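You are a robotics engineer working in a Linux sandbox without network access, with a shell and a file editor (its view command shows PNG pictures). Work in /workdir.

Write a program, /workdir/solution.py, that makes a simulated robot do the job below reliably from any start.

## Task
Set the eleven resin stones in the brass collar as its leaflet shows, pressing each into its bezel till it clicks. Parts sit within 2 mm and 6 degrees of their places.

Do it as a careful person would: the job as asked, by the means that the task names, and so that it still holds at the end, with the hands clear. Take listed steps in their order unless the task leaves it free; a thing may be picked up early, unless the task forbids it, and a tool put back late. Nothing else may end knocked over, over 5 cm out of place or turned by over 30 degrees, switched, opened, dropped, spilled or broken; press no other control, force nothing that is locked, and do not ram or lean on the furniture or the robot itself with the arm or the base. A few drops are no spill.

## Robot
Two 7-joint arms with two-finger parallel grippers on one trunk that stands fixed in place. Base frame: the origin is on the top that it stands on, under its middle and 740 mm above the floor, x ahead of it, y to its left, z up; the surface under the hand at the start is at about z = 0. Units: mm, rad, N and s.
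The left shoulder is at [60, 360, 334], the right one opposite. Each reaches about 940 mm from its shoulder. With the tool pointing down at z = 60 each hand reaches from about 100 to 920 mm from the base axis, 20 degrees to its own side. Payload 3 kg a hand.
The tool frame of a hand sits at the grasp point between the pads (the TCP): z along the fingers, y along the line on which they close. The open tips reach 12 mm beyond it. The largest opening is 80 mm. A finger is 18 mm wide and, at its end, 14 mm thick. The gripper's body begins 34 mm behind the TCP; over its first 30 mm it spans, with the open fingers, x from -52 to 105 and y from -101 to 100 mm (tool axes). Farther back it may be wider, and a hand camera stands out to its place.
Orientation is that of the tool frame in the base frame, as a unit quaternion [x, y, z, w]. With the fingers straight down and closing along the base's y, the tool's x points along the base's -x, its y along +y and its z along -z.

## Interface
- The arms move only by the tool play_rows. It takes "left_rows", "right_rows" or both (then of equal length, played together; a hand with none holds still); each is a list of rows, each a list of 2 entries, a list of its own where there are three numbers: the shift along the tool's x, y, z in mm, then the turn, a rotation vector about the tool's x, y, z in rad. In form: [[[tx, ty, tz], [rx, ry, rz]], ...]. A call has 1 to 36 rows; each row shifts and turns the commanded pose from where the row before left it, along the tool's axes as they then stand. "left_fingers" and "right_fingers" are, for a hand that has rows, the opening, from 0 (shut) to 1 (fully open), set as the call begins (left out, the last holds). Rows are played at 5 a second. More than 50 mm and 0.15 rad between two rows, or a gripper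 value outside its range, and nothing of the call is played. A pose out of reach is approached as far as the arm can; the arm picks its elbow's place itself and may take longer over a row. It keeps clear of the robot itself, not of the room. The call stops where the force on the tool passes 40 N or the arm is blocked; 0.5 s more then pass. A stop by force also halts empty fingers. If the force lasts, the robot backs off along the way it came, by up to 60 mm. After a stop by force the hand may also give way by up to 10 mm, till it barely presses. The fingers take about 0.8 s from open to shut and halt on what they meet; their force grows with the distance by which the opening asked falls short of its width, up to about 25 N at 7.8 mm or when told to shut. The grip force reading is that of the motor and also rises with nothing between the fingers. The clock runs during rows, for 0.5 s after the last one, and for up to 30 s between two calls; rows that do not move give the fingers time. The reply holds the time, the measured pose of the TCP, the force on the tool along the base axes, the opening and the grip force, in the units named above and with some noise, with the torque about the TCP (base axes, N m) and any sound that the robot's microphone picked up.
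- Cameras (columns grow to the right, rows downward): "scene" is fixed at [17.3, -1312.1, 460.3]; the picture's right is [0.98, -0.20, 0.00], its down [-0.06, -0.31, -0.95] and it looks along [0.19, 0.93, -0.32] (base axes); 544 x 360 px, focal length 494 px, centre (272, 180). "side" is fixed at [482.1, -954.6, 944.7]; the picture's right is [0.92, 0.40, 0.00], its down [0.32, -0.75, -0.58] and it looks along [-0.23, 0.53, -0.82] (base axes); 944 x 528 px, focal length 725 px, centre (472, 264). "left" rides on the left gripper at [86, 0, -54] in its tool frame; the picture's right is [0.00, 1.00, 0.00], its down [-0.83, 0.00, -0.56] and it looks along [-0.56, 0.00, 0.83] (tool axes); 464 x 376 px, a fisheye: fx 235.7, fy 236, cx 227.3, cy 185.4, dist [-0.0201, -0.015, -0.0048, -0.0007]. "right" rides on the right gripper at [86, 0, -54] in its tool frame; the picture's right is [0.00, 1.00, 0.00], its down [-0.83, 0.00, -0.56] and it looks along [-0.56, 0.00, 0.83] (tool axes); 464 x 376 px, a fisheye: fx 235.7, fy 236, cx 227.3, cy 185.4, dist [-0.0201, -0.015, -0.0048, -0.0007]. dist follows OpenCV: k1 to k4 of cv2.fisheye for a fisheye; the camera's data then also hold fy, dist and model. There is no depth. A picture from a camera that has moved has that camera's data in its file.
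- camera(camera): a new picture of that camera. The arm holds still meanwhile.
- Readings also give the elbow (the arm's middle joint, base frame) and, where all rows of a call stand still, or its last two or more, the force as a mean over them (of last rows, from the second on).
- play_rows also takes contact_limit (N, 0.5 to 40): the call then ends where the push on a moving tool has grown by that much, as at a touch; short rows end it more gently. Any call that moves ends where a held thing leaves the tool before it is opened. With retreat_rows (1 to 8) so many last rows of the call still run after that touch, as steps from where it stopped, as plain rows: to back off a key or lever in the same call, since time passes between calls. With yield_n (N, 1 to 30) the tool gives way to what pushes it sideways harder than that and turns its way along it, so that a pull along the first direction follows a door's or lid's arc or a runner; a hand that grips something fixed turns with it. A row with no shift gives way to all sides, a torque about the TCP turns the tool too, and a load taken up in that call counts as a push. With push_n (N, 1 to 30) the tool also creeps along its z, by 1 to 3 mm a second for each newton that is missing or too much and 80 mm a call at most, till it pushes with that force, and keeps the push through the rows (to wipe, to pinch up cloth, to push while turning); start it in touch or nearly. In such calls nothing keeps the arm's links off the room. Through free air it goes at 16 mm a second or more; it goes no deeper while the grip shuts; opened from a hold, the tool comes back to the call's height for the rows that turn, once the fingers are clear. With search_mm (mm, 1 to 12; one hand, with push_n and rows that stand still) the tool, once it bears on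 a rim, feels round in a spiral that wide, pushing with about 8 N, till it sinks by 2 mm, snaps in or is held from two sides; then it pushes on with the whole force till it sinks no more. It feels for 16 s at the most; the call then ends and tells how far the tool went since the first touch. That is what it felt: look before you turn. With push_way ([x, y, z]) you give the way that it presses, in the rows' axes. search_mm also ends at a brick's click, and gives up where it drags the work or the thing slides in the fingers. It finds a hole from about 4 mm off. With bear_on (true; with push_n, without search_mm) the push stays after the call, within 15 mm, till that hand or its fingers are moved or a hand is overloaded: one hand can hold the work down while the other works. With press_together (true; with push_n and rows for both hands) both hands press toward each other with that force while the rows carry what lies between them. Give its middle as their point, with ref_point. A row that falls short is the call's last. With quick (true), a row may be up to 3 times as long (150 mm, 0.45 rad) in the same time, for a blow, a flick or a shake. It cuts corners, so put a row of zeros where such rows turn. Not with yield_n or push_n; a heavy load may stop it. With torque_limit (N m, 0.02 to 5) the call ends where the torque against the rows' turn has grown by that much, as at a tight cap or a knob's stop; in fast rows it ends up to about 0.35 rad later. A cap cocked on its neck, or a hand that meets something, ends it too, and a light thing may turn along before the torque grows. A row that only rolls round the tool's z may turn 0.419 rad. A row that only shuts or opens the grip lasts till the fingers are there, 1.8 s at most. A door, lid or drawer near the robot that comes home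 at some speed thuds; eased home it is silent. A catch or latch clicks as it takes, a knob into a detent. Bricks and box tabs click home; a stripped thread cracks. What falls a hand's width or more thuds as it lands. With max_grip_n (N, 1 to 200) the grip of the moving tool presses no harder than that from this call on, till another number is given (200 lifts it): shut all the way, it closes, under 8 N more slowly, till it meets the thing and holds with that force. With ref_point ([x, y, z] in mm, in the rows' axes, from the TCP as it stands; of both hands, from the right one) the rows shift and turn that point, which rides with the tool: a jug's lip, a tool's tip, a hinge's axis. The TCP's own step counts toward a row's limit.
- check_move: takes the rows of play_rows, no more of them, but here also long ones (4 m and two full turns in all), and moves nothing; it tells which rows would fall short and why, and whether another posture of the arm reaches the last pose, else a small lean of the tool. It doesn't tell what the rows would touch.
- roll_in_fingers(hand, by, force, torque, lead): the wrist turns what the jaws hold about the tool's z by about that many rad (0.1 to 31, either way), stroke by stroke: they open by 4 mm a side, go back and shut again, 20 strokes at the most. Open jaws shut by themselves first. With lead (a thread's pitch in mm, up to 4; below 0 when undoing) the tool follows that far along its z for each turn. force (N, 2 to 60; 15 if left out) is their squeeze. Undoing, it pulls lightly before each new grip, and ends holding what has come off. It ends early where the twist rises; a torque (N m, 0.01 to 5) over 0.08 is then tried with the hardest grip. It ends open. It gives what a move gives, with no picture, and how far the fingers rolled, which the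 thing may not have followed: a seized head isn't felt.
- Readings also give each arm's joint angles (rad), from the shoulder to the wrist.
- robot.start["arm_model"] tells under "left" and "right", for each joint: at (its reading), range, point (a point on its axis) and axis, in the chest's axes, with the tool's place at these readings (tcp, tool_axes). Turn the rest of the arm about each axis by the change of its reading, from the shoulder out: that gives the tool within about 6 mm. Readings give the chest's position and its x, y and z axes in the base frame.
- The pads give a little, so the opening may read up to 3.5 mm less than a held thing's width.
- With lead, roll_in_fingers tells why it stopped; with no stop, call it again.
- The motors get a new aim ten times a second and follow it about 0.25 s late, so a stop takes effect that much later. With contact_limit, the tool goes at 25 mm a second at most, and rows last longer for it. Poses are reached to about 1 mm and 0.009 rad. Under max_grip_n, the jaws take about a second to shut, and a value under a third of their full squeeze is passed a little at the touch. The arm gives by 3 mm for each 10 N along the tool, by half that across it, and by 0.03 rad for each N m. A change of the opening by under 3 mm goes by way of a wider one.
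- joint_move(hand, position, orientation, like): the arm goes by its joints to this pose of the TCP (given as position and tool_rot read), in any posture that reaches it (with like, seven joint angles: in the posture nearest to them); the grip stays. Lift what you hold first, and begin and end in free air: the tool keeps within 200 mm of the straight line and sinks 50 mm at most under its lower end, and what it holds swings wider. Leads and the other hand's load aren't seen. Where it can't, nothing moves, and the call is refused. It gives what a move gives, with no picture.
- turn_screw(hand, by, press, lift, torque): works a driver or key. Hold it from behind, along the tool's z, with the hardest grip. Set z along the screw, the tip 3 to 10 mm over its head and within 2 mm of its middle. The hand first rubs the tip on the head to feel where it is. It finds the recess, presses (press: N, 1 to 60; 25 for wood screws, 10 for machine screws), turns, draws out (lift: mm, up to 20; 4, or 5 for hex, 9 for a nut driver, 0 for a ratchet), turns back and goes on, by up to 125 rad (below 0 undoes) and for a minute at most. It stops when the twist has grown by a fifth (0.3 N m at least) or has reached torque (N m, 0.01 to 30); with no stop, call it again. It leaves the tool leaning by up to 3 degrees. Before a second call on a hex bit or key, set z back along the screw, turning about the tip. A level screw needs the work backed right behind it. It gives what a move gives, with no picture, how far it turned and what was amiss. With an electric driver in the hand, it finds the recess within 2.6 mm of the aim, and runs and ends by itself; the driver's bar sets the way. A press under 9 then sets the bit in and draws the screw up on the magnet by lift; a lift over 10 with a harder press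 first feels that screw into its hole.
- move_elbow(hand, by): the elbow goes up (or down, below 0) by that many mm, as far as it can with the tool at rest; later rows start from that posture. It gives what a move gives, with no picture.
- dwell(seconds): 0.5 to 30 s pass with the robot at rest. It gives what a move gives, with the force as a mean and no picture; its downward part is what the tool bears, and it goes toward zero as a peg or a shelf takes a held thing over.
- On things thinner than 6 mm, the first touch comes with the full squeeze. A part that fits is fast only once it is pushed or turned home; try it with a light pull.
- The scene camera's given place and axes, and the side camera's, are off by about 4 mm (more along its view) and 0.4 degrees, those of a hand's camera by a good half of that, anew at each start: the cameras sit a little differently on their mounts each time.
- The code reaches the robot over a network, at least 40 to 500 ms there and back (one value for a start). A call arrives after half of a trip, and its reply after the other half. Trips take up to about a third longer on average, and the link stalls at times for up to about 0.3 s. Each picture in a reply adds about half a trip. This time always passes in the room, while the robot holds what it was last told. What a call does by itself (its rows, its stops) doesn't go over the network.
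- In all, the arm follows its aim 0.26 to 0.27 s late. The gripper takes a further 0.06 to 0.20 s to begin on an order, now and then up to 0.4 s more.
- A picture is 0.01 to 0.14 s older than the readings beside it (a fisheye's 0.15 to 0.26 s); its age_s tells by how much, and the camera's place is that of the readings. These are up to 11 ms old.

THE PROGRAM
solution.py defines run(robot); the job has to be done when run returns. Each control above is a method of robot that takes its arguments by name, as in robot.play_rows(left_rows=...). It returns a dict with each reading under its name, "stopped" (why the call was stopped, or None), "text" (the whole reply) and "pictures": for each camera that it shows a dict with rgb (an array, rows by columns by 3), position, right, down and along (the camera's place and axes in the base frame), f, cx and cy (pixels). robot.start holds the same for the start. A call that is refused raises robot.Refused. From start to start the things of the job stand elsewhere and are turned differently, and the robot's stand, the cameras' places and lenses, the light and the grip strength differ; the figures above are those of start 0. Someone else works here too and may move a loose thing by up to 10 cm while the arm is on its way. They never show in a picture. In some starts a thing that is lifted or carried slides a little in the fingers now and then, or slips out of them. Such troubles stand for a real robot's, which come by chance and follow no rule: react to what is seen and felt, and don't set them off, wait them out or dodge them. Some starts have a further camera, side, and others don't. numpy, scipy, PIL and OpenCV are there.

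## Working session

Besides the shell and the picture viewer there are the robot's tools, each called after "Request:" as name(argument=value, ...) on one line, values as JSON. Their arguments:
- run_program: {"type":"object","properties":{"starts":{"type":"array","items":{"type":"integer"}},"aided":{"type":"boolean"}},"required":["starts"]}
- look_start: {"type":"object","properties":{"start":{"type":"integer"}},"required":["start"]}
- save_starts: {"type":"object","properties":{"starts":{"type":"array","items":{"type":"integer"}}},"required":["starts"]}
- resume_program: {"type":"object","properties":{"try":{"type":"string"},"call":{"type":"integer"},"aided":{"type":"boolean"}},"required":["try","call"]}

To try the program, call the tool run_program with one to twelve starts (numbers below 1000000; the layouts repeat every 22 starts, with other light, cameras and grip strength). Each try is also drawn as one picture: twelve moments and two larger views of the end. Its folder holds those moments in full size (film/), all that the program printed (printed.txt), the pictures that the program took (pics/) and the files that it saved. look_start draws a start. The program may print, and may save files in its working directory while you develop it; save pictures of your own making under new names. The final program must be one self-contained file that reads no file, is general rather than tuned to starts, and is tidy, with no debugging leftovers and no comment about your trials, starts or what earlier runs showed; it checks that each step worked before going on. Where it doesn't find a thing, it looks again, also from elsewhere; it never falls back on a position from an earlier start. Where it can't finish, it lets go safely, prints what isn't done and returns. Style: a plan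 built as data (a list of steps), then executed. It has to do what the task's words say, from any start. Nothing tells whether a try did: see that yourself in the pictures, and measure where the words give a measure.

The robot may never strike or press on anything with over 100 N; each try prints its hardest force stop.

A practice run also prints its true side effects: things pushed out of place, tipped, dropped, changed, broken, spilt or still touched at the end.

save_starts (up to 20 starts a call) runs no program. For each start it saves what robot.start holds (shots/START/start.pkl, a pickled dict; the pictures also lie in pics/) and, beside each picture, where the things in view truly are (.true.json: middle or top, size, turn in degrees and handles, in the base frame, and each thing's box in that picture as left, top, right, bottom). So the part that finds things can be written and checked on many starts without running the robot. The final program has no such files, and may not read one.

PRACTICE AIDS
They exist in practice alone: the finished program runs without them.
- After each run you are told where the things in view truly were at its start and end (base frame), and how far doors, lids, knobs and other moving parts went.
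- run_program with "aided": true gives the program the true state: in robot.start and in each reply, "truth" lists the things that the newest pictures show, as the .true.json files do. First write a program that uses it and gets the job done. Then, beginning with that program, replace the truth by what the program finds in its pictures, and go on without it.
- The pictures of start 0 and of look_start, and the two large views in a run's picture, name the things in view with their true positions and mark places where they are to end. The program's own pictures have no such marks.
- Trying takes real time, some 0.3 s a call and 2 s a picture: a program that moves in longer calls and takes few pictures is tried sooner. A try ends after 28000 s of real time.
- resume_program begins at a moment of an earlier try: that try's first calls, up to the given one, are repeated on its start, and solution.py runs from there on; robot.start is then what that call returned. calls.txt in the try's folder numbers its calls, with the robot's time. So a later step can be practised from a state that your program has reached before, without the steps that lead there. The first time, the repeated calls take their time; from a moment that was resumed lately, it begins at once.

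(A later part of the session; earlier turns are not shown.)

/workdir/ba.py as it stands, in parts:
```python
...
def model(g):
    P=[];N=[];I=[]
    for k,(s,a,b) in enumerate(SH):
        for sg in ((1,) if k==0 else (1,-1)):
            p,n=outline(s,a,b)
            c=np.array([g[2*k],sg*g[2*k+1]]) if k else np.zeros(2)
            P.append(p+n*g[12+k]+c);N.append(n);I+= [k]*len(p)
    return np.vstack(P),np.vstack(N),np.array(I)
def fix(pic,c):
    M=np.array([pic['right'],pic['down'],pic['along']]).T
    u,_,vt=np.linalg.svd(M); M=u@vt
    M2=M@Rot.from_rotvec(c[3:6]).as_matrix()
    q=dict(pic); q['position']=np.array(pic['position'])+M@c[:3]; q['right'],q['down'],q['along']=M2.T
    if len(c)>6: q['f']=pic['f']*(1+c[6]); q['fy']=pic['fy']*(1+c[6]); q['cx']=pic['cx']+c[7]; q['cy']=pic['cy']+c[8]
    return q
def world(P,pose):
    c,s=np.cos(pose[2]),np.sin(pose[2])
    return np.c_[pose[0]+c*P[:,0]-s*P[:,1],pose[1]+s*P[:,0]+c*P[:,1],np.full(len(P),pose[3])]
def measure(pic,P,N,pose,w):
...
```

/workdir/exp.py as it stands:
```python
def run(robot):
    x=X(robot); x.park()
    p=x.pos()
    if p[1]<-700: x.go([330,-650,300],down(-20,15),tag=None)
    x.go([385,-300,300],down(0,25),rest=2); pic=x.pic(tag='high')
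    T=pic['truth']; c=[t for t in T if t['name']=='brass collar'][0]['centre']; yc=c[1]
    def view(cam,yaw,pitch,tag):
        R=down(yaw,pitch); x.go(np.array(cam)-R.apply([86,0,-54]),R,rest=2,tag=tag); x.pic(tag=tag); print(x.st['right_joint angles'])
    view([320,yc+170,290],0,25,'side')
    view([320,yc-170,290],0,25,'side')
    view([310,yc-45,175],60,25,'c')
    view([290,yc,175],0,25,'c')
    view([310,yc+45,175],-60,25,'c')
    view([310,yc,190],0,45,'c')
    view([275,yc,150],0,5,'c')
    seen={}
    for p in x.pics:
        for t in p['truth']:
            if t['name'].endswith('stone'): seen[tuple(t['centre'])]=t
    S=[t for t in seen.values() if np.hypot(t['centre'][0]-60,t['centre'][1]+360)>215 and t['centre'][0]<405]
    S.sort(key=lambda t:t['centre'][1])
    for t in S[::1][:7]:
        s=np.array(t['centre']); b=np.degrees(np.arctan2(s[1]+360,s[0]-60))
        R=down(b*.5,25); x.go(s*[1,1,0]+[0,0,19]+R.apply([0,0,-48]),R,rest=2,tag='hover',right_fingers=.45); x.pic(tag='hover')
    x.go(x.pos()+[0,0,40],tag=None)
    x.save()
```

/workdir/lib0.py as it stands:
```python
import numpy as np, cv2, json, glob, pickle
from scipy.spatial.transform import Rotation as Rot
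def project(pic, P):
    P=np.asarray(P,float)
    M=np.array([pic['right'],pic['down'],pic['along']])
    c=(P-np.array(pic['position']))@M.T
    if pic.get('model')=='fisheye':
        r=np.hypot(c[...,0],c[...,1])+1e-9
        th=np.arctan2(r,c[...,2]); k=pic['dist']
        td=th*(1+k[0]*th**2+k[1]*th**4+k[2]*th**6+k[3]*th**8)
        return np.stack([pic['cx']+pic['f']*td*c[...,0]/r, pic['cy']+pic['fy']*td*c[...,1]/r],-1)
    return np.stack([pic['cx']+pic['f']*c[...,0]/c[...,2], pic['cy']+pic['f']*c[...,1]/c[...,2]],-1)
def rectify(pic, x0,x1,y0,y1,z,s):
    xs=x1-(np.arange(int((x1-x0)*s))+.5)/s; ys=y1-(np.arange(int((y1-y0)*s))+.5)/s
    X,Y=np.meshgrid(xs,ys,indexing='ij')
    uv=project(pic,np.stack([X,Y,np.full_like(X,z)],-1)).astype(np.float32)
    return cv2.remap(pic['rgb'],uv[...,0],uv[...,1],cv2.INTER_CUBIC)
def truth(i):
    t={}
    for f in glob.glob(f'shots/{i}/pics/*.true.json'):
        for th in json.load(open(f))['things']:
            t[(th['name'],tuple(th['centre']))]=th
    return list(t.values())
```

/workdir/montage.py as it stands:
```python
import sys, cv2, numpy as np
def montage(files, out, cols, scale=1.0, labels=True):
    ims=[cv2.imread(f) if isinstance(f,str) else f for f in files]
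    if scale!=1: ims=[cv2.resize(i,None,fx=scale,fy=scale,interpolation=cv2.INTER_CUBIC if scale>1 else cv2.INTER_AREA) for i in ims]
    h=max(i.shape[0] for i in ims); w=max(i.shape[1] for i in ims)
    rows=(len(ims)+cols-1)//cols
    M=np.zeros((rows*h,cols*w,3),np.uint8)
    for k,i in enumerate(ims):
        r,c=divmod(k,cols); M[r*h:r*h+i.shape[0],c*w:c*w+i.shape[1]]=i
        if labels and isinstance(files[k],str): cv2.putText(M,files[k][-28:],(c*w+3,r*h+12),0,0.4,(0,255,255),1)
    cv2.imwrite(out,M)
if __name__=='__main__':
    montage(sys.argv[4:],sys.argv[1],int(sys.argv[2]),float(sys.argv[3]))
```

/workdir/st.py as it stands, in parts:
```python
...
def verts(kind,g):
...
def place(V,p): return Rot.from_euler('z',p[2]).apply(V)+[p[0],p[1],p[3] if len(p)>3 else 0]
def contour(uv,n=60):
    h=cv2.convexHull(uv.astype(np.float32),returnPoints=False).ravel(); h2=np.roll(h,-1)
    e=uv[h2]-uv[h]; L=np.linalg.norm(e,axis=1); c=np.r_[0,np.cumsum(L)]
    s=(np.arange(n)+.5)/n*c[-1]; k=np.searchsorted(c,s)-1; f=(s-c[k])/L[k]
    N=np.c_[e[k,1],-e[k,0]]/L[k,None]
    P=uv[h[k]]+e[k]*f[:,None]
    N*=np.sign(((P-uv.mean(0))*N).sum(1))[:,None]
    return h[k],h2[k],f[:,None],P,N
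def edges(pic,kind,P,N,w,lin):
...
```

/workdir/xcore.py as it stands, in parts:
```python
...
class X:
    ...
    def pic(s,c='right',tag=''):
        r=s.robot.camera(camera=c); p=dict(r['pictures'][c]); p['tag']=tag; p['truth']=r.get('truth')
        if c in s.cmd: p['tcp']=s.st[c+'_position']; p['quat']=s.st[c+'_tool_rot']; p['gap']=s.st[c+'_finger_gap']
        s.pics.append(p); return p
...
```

```bash
cd /workdir && python -c "
import pickle,glob,numpy as np
from montage import montage
A=[];B=[]
for d in sorted(glob.glob('runs/011_*')):
    log,pics=pickle.load(open(d+'/log.pkl','rb'))
    A.append(pics[1]['rgb'][...,::-1].copy()); B.append(pics[4]['rgb'][...,::-1].copy())
montage(A,'v/a.png',4,1.0); montage(B,'v/b.png',4,1.0)
"
```

```text
(no output)
```

View /workdir/v/a.png

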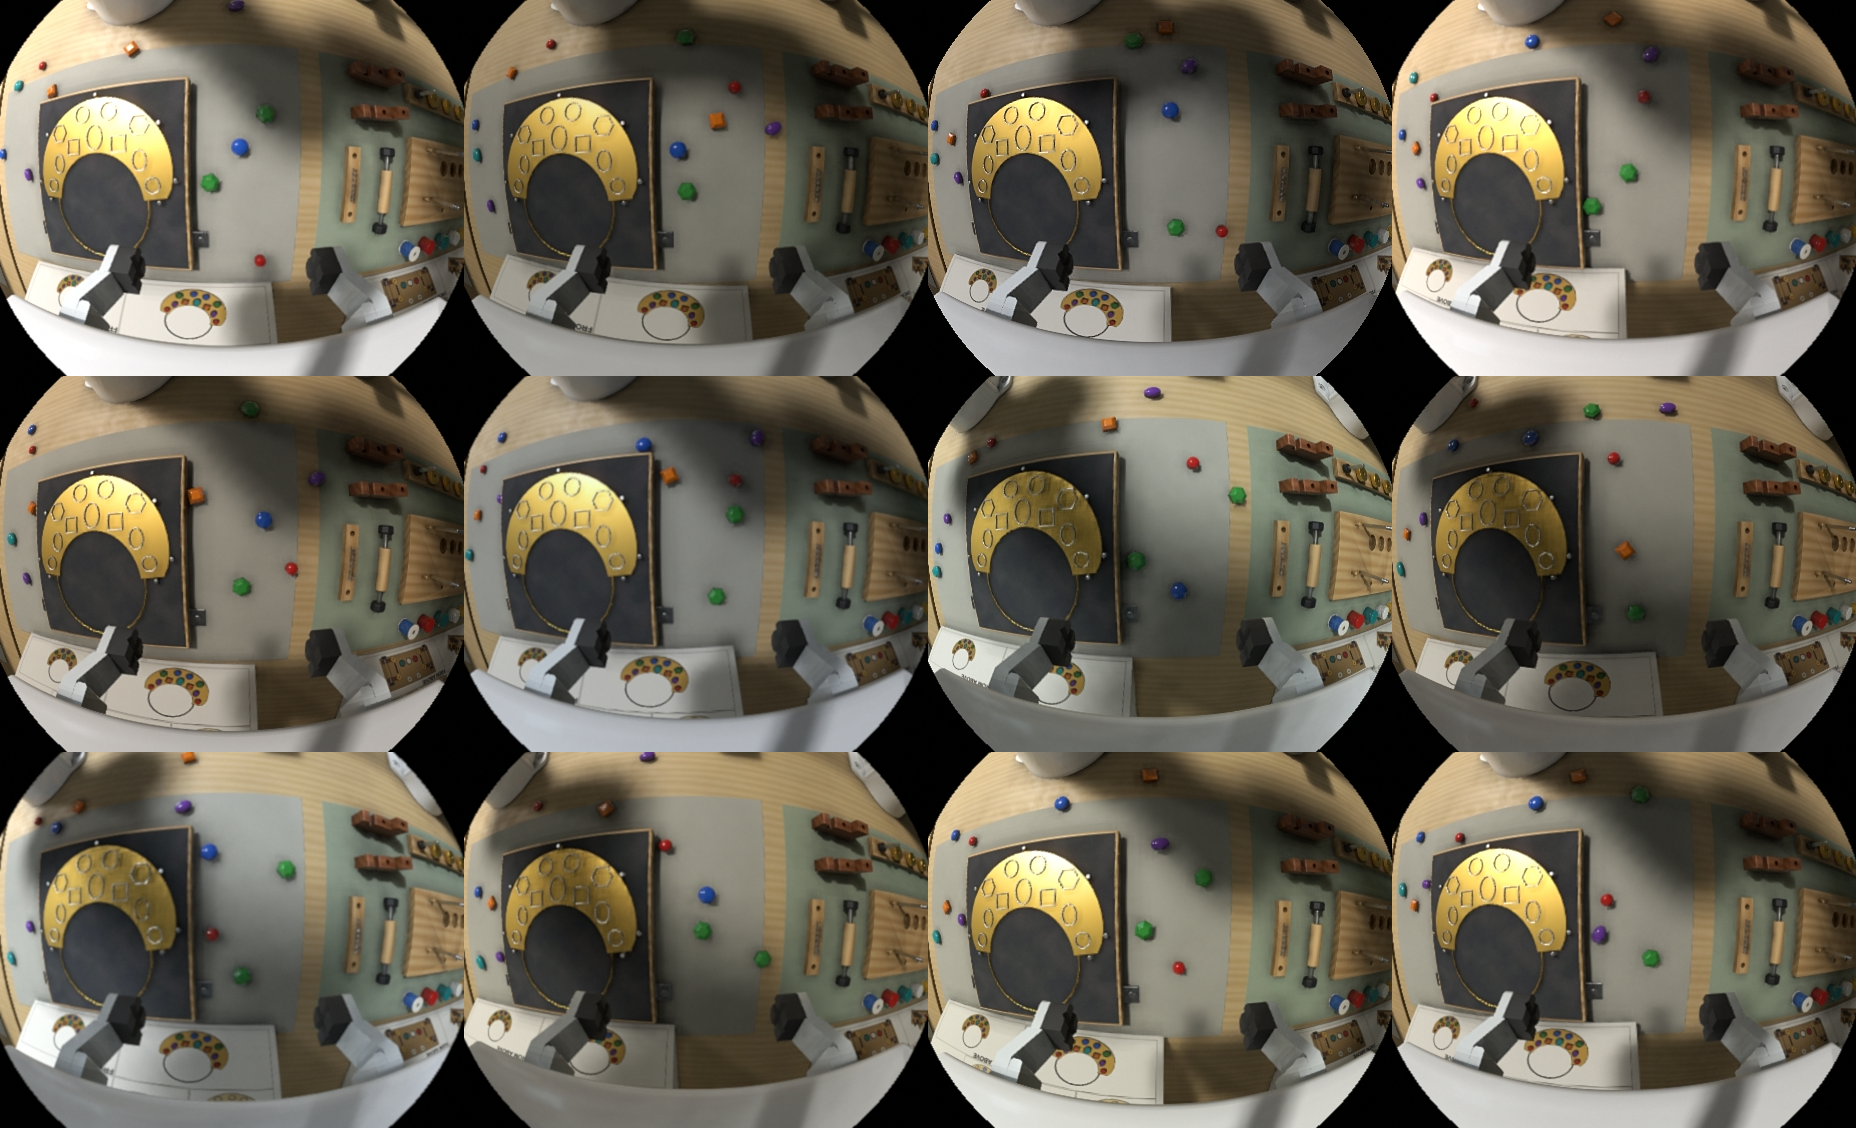

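View /workdir/v/b.png

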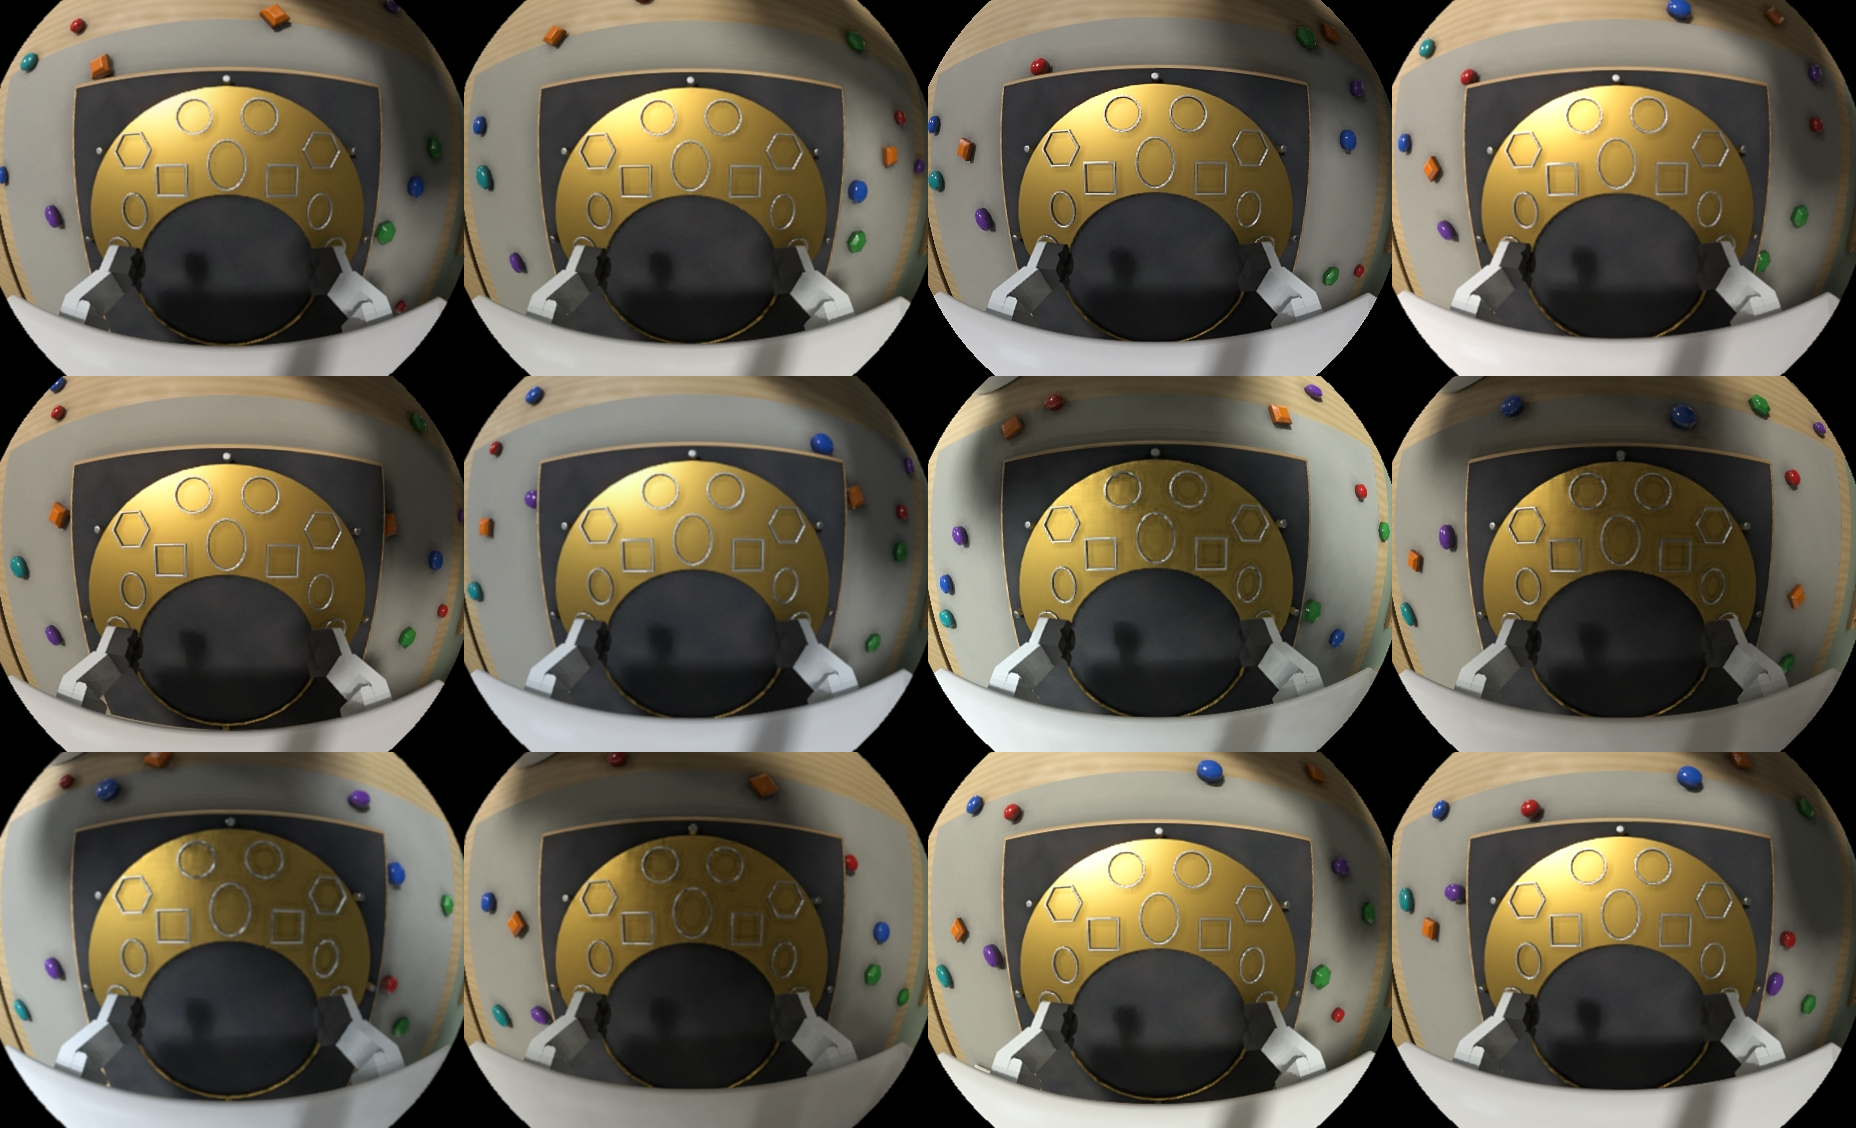

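```bash
cd /workdir && cat > ba3.py <<'EOF'
from ba import *
from scipy.sparse import lil_matrix
np.set_printoptions(suppress=True,linewidth=200)
def rim(g):
    return model(np.r_[0,0,g[:16]])
def plate(g):
    P=[];N=[]
    for (cx,a,b),lim,sg in ((g[16:19],103,1),(g[19:22],74,-1)):
        t=np.radians(np.linspace(-lim,lim,60)); P.append(np.c_[cx-a*np.cos(t),b*np.sin(t)]); n=sg*np.c_[-b*np.cos(t),a*np.sin(t)]; N.append(n/np.linalg.norm(n,axis=1,keepdims=True))
    return np.vstack(P),np.vstack(N)
def edge(pic,P,N,pose,w):
    W=world(P,pose); uv=project(pic,W); T=np.c_[-N[:,1],N[:,0]]
    t=project(pic,world(P+T*.1,pose))-uv; n=np.c_[t[:,1],-t[:,0]]; n/=np.linalg.norm(n,axis=1,keepdims=True)
    n*=np.sign(((project(pic,world(P+N*.1,pose))-uv)*n).sum(1))[:,None]
    s=np.arange(-w-1.5,w+1.51,.25); Q=uv[:,None]+s[None,:,None]*n[:,None]
    pr=map_coordinates(pic['rgb'][...,0].astype(np.float32),[Q[...,1],Q[...,0]],order=1)
    A=pr[:,:4].mean(1); B=pr[:,-4:].mean(1)
    al=np.clip((pr-B[:,None])/(A-B+1e-6)[:,None],0,1); d=(al.sum(1)-len(s)/2)*.25
    facing=((pic['position']-W)[:,:2]*N).sum(1)>0
    ok=(A>B*1.5)&~facing&(uv[:,0]>6)&(uv[:,0]<457)&(uv[:,1]>6)&(uv[:,1]<235)
    return uv+d[:,None]*n,n,ok
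S=[]
for d in sorted(glob.glob('runs/011_*')):
    log,pics=pickle.load(open(d+'/log.pkl','rb'))
    yc=[t for t in pics[0]['truth'] if t['name']=='brass collar'][0]['centre'][1]
    S.append([pics[3:8],np.r_[np.zeros(6),302,yc,0],pics])
g=np.r_[10.16,36.74,31.9,65.6,62.4,81.75,-32.13,21.35,-10.8,64.77,1.14,1.25,1.1,1.07,1.16,1.33, 50,101,106, 92,70,69, 26,24]
def obs(pics,x,g,w):
    P,N,_=rim(g); Q,M=plate(g); out=[]
    for p in pics:
        f=fix(p,x[:6]); a=measure(f,P,N,np.r_[x[6:],g[22]],w); a=(a[0],a[1],a[2]&(a[0][:,1]<235)); out.append((a,edge(f,Q,M,np.r_[x[6:],g[23]],w+1)))
    return out
def res(pics,O,x,g,parts=False):
    W=world(rim(g)[0],np.r_[x[6:],g[22]]); V=world(plate(g)[0],np.r_[x[6:],g[23]]); r=[];e=[]
    for p,(a,b) in zip(pics,O):
        f=fix(p,x[:6]); r.append(((project(f,W)-a[0])*a[1]).sum(1)[a[2]]); e.append(((project(f,V)-b[0])*b[1]).sum(1)[b[2]])
    r=np.concatenate(r); e=np.concatenate(e)
    return (r,e) if parts else np.r_[r,e*EW]
for it,w in enumerate((7,5,3,3,3)):
    EW=.1 if it<2 else 1
    H=np.zeros((24,24)); b=np.zeros(24)
    for s in S:
        O=obs(s[0],s[1],g,w); s[1]=least_squares(lambda x:res(s[0],O,x,g),s[1],loss='soft_l1',f_scale=.3,x_scale=[1,1,1,.01,.01,.01,1,1,.01]).x
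        z=np.r_[s[1],g]; f=lambda z:res(s[0],O,z[:9],z[9:]); r=f(z); J=np.array([(f(z+np.eye(33)[k]*1e-4)-r)/1e-4 for k in range(33)]).T
        wt=1/(1+(r/.5)**2); A=J.T@(J*wt[:,None]); c=J.T@(r*wt); K=np.linalg.solve(A[:9,:9],A[:9,9:])
        H+=A[9:,9:]-A[9:,:9]@K; b+=c[9:]-K.T@c[:9]
        if it==4:
            r,e=res(s[0],O,s[1],g,True); print(s[1][:3].round(2),np.degrees(s[1][3:6]).round(2),s[1][6:8].round(2),np.degrees(s[1][8]).round(2),len(r),np.median(abs(r)).round(2),len(e),np.median(abs(e)).round(2),np.median(e).round(2))
    if it<4:
        free=np.arange(24) if it else np.arange(16,22)
        g[free]-=np.linalg.solve(H[np.ix_(free,free)],b[free]); print(g.round(2))
pickle.dump(([s[1] for s in S],g),open('ba3.pkl','wb'))
EOF
time python ba3.py
```

```text
[ 10.16  36.74  31.9   65.6   62.4   81.75 -32.13  21.35 -10.8   64.77   1.14   1.25   1.1    1.07   1.16   1.33  48.56 100.45 106.2   88.75  68.94  69.05  26.    24.  ]
[ 10.14  36.77  31.92  65.69  62.46  81.86 -32.13  21.36 -10.82  64.82   1.13   1.25   1.11   1.09   1.15   1.35  48.27 100.56 106.51  90.23  70.68  69.52  26.95  24.65]
[ 10.14  36.75  31.9   65.66  62.42  81.82 -32.1   21.34 -10.82  64.78   1.12   1.24   1.1    1.08   1.14   1.34  48.46 100.83 106.68  89.82  70.13  69.37  27.19  24.64]
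[ 10.13  36.74  31.89  65.63  62.39  81.78 -32.09  21.33 -10.81  64.75   1.12   1.24   1.1    1.08   1.14   1.34  48.51 100.9  106.73  89.72  69.99  69.34  27.28  24.63]
[ 0.65 -0.66 -1.61] [-0.27  0.1  -0.34] [ 300.43 -388.9 ] 0.28 1099 0.1 375 0.16 0.02
[ 0.28 -0.86 -3.2 ] [-0.18  0.18 -0.22] [ 302.59 -391.08] 0.28 1153 0.11 377 0.17 0.04
[ 0.72  2.32 -1.58] [ 0.17  0.09 -0.13] [ 301.63 -391.19] 0.23 1180 0.14 371 0.19 0.11
[ 1.95  1.54 -3.23] [-0.08  0.33  0.05] [ 300.07 -388.57] 0.03 1114 0.13 374 0.16 -0.04
[ 2.61 -1.95  0.26] [ 0.1  -0.21 -0.19] [ 301.14 -390.98] -0.07 1123 0.11 373 0.17 0.06
[-0.78  0.56 -2.08] [-0.24  0.41 -0.18] [ 300.06 -389.23] 0.15 1140 0.11 371 0.16 -0.01
[ 0.61  0.81 -1.34] [-0.39 -0.16  0.09] [ 299.81 -188.72] -0.05 1263 0.19 372 0.25 -0.07
[-1.66  1.7  -2.37] [ 0.24  0.28 -0.4 ] [ 301.91 -190.9 ] 0.26 1264 0.13 373 0.18 -0.04
[-0.79  2.6   3.34] [-0.19 -0.12 -0.21] [ 299.81 -190.02] 0.1 1266 0.15 367 0.28 -0.18
[-0.21  2.58 -3.26] [ 0.15  0.32 -0.28] [ 299.79 -189.37] 0.03 1278 0.11 371 0.19 -0.12
[-1.85 -1.25  0.03] [ 0.1   0.11 -0.18] [ 302.09 -388.9 ] 0.15 1047 0.11 367 0.16 0.06
[ 0.03  1.98 -2.82] [-0.1   0.06 -0.04] [ 301.23 -388.64] -0.02 1114 0.09 373 0.15 0.01
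real	0m17.333s
user	0m32.907s
sys	0m0.341s
```

```bash
cd /workdir && cat > st2.py <<'EOF'
from st import *
X,g=pickle.load(open('ba3.pkl','rb'))
GEO={'teal':(-.7,-.7,8,12.5,.55,.3),'purple':(-.7,-.7,8,12.5,.55,.3),'red':(-.7,0,8,12.5,.55,.3),'blue':(-.7,0,8,12.5,.55,.3),'orange':(0,0,8,12,.5,.3),'green':(0,0,8,12,.5,.3)}
for d,xm in zip(sorted(glob.glob('runs/011_*')),X):
    log,pics=pickle.load(open(d+'/log.pkl','rb')); out=[]
    yc=[t for t in pics[0]['truth'] if t['name']=='brass collar'][0]['centre'][1]
    for p in pics[8:]:
        R=Rot.from_quat(p['quat']); s=np.array(p['tcp'])+R.apply([0,0,48])
        T=[t for t in p['truth'] if t['name'].endswith('stone')]
        t=min(T,key=lambda t:np.linalg.norm(np.array(t['centre'])[:2]-s[:2])); c=np.array(t['centre'])
        if np.linalg.norm(c[:2]-s[:2])>10: continue
        kind=t['name'].split()[1]; f=fix(p,xm[:6]); yaw=np.radians(t['yaw']+(90 if kind in('teal','purple','green') else 0))
        x=np.r_[c[:2],yaw]; V0=verts(kind,GEO[kind])
        for w in (4,3,2):
            i,j,fr,P,N=contour(project(f,place(V0,x))); E,ok=edges(f,kind,P,N,w,1)
            def res(x):
                uv=project(f,place(V0,x)); return np.r_[((uv[i]*(1-fr)+uv[j]*fr-E)*N).sum(1)[ok],x[2]-yaw]
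            x=least_squares(res,x,loss='cauchy',f_scale=.4).x
        out.append(x[:2]-c[:2])
    out=np.array(out); print(d[-3:],'collar',(xm[6:8]-[301,yc]).round(1),'stones',out.mean(0).round(1),out.std(0).round(1))
EOF
python st2.py; python -c "
import pickle
log,pics=pickle.load(open('/workdir/runs/011_start100/log.pkl','rb'))
print([t for t in pics[4]['truth'] if 'brass' in t['name']]); print(log[3]['chest position'],log[3]['chest axes'])"
```

```text
100 collar [-0.6  1.1] stones [0.1 0.8] [0.2 0.4]
101 collar [ 1.6 -1.1] stones [ 2.2 -1.1] [0.3 0.6]
102 collar [ 0.6 -1.2] stones [ 1.3 -1.8] [0.5 0.3]
103 collar [-0.9  1.4] stones [-0.7  1.2] [0.3 0.3]
104 collar [ 0.1 -1. ] stones [ 0.9 -1.3] [0.3 0.3]
105 collar [-0.9  0.8] stones [-0.5  0.6] [0.5 0.3]
106 collar [-1.2  1.3] stones [-0.7  1.1] [0.4 0.6]
107 collar [ 0.9 -0.9] stones [ 1.5 -0.7] [0.2 0.4]
113 collar [-1.2 -0. ] stones [-0.3  0.4] [0.4 0.4]
114 collar [-1.2  0.6] stones [-0.6  0.7] [0.4 0.4]
116 collar [1.1 1.1] stones [1.6 0.8] [0.2 0.5]
118 collar [0.2 1.4] stones [1. 1.] [0.3 0.4]
[{'name': 'brass collar', 'centre': [358.0, -390.0, 23.0], 'size': [214.0, 219.0, 7.0], 'yaw': -90.0, 'tilt': 0, 'foot_top_z': [19.0, 27.0]}]
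[0.0, -0.1, 334.0] [[1.0, 0.0, 0.0], [0.0, 1.0, 0.0], [0.0, 0.0, 1.0]]
```

```bash
cd /workdir && cat > col.py <<'EOF'
from st import *
X,g=pickle.load(open('ba3.pkl','rb'))
import collections; A=collections.defaultdict(list); ims=[]
def hs(rgb):
    h=cv2.cvtColor(rgb.astype(np.float32),cv2.COLOR_RGB2HSV); mx=rgb.max(-1); mn=rgb.min(-1)
    return h[...,0],(mx-mn)/(mx+8),mx
for d,xm in zip(sorted(glob.glob('runs/011_*')),X):
    log,pics=pickle.load(open(d+'/log.pkl','rb')); ws=[]
    for n,p in enumerate(pics):
        w=np.median(p['rgb'][355:374,150:290].reshape(-1,3),0); ws.append(w)
        rgb=cv2.GaussianBlur(p['rgb'].astype(np.float32)*(w.mean()/w).astype(np.float32),(0,0),.8); H,S,V=hs(rgb); f=fix(p,xm[:6])
        for t in p['truth']:
            if not t['name'].endswith('stone'): continue
            c=np.array(t['centre']); u,v=project(f,c)
            if not(15<u<450 and 8<v<230 and np.hypot(u-227,v-185)<205): continue
            k=t['name'].split()[1]; r=236/np.linalg.norm(f['position']-c)*6
            yy,xx=np.ogrid[:376,:464]; m=np.hypot(xx-u,yy-v)<r
            A[k].append([np.median((H[m]+40)%360-40),np.median(S[m]),np.median(V[m])])
            if k=='orange' and np.median(V[m])<90 and len(ims)<40 and v>14: ims.append(cv2.resize(cv2.convertScaleAbs(cv2.getRectSubPix(rgb,(44,44),(u,v)),alpha=2)[...,::-1],None,fx=4,fy=4,interpolation=0))
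        if n<3:
            for x in range(110,170,7):
                for y in range(-600,50,13):
                    u,v=project(f,[x,y,0])
                    if 15<u<450 and 3<v<230 and np.hypot(u-227,v-185)<205 and 10<H[int(v),int(u)]<60: A['wood' if V[int(v),int(u)]>70 else 'darkwood'].append([H[int(v),int(u)],S[int(v),int(u)],V[int(v),int(u)]])
        if n in(3,4,5):
            for q in ((0,0),(10,37),(10,-37),(32,66),(32,-66),(-32,21),(-32,-21),(-11,65),(-11,-65)):
                u,v=project(f,[xm[6]+q[0],xm[7]+q[1],24]); A['brass'].append([H[int(v),int(u)],S[int(v),int(u)],V[int(v),int(u)]])
    ws=np.array(ws); print(d[-3:],(ws/ws.mean(1,keepdims=True)).mean(0).round(3),(ws/ws.mean(1,keepdims=True)).std(0).round(3),ws.max(),ws.min())
for k,a in A.items():
    a=np.array(a); print(k,len(a),*[np.percentile(a[:,i],[0,2,10,50,90,98,100]).round(2 if i==1 else 0) for i in range(3)])
from montage import montage; montage(ims,'v/a.png',10)
EOF
python col.py
```

```text
100 [1.015 1.001 0.984] [0.01  0.004 0.013] 234.0 111.0
101 [1.017 1.009 0.974] [0.005 0.003 0.007] 203.0 94.0
102 [1.    0.997 1.002] [0.005 0.002 0.007] 209.0 93.0
103 [1.025 0.999 0.976] [0.006 0.002 0.008] 246.0 99.0
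104 [1.037 1.003 0.96 ] [0.011 0.002 0.013] 212.0 74.0
105 [0.979 1.    1.021] [0.008 0.001 0.008] 216.0 108.0
106 [0.991 1.016 0.993] [0.015 0.006 0.02 ] 247.0 103.0
107 [1.025 1.009 0.966] [0.015 0.004 0.02 ] 226.0 69.0
113 [0.982 1.004 1.014] [0.014 0.004 0.017] 255.0 100.0
114 [1.024 1.01  0.966] [0.013 0.004 0.017] 219.0 77.0
116 [1.021 1.014 0.965] [0.012 0.003 0.013] 237.0 101.0
118 [1.02  1.008 0.972] [0.011 0.003 0.012] 236.0 93.0
teal 47 [179. 179. 180. 181. 182. 182. 185.] [0.49 0.49 0.53 0.69 0.73 0.74 0.74] [105. 110. 117. 134. 154. 167. 167.]
orange 160 [22. 22. 24. 26. 28. 29. 30.] [0.39 0.55 0.65 0.76 0.84 0.86 0.88] [ 43.  54.  71. 160. 215. 230. 235.]
purple 150 [263. 264. 267. 269. 271. 274. 277.] [0.16 0.38 0.42 0.5  0.58 0.58 0.59] [ 32.  46.  55. 117. 150. 165. 189.]
red 139 [ 0.  1.  2.  2.  5.  8. 11.] [0.45 0.5  0.56 0.65 0.73 0.77 0.78] [ 33.  51.  63. 112. 161. 179. 194.]
blue 160 [221. 221. 221. 222. 224. 225. 226.] [0.4  0.48 0.53 0.67 0.73 0.74 0.76] [ 48.  50.  61. 139. 179. 193. 198.]
green 113 [ 96. 116. 118. 122. 125. 126. 129.] [0.13 0.24 0.42 0.49 0.55 0.57 0.58] [ 37.  38.  45.  77. 124. 138. 147.]
wood 7459 [10. 33. 35. 36. 38. 39. 52.] [0.07 0.15 0.23 0.3  0.36 0.38 0.81] [ 70.  72.  81. 162. 217. 245. 263.]
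darkwood 3632 [11. 31. 35. 37. 39. 40. 58.] [0.09 0.23 0.33 0.36 0.38 0.5  0.75] [24. 37. 45. 55. 66. 69. 70.]
brass 324 [ 21.  27.  41.  42.  51.  72. 309.] [0.02 0.04 0.24 0.59 0.6  0.62 0.62] [ 17.  22.  60. 145. 247. 256. 270.]
```

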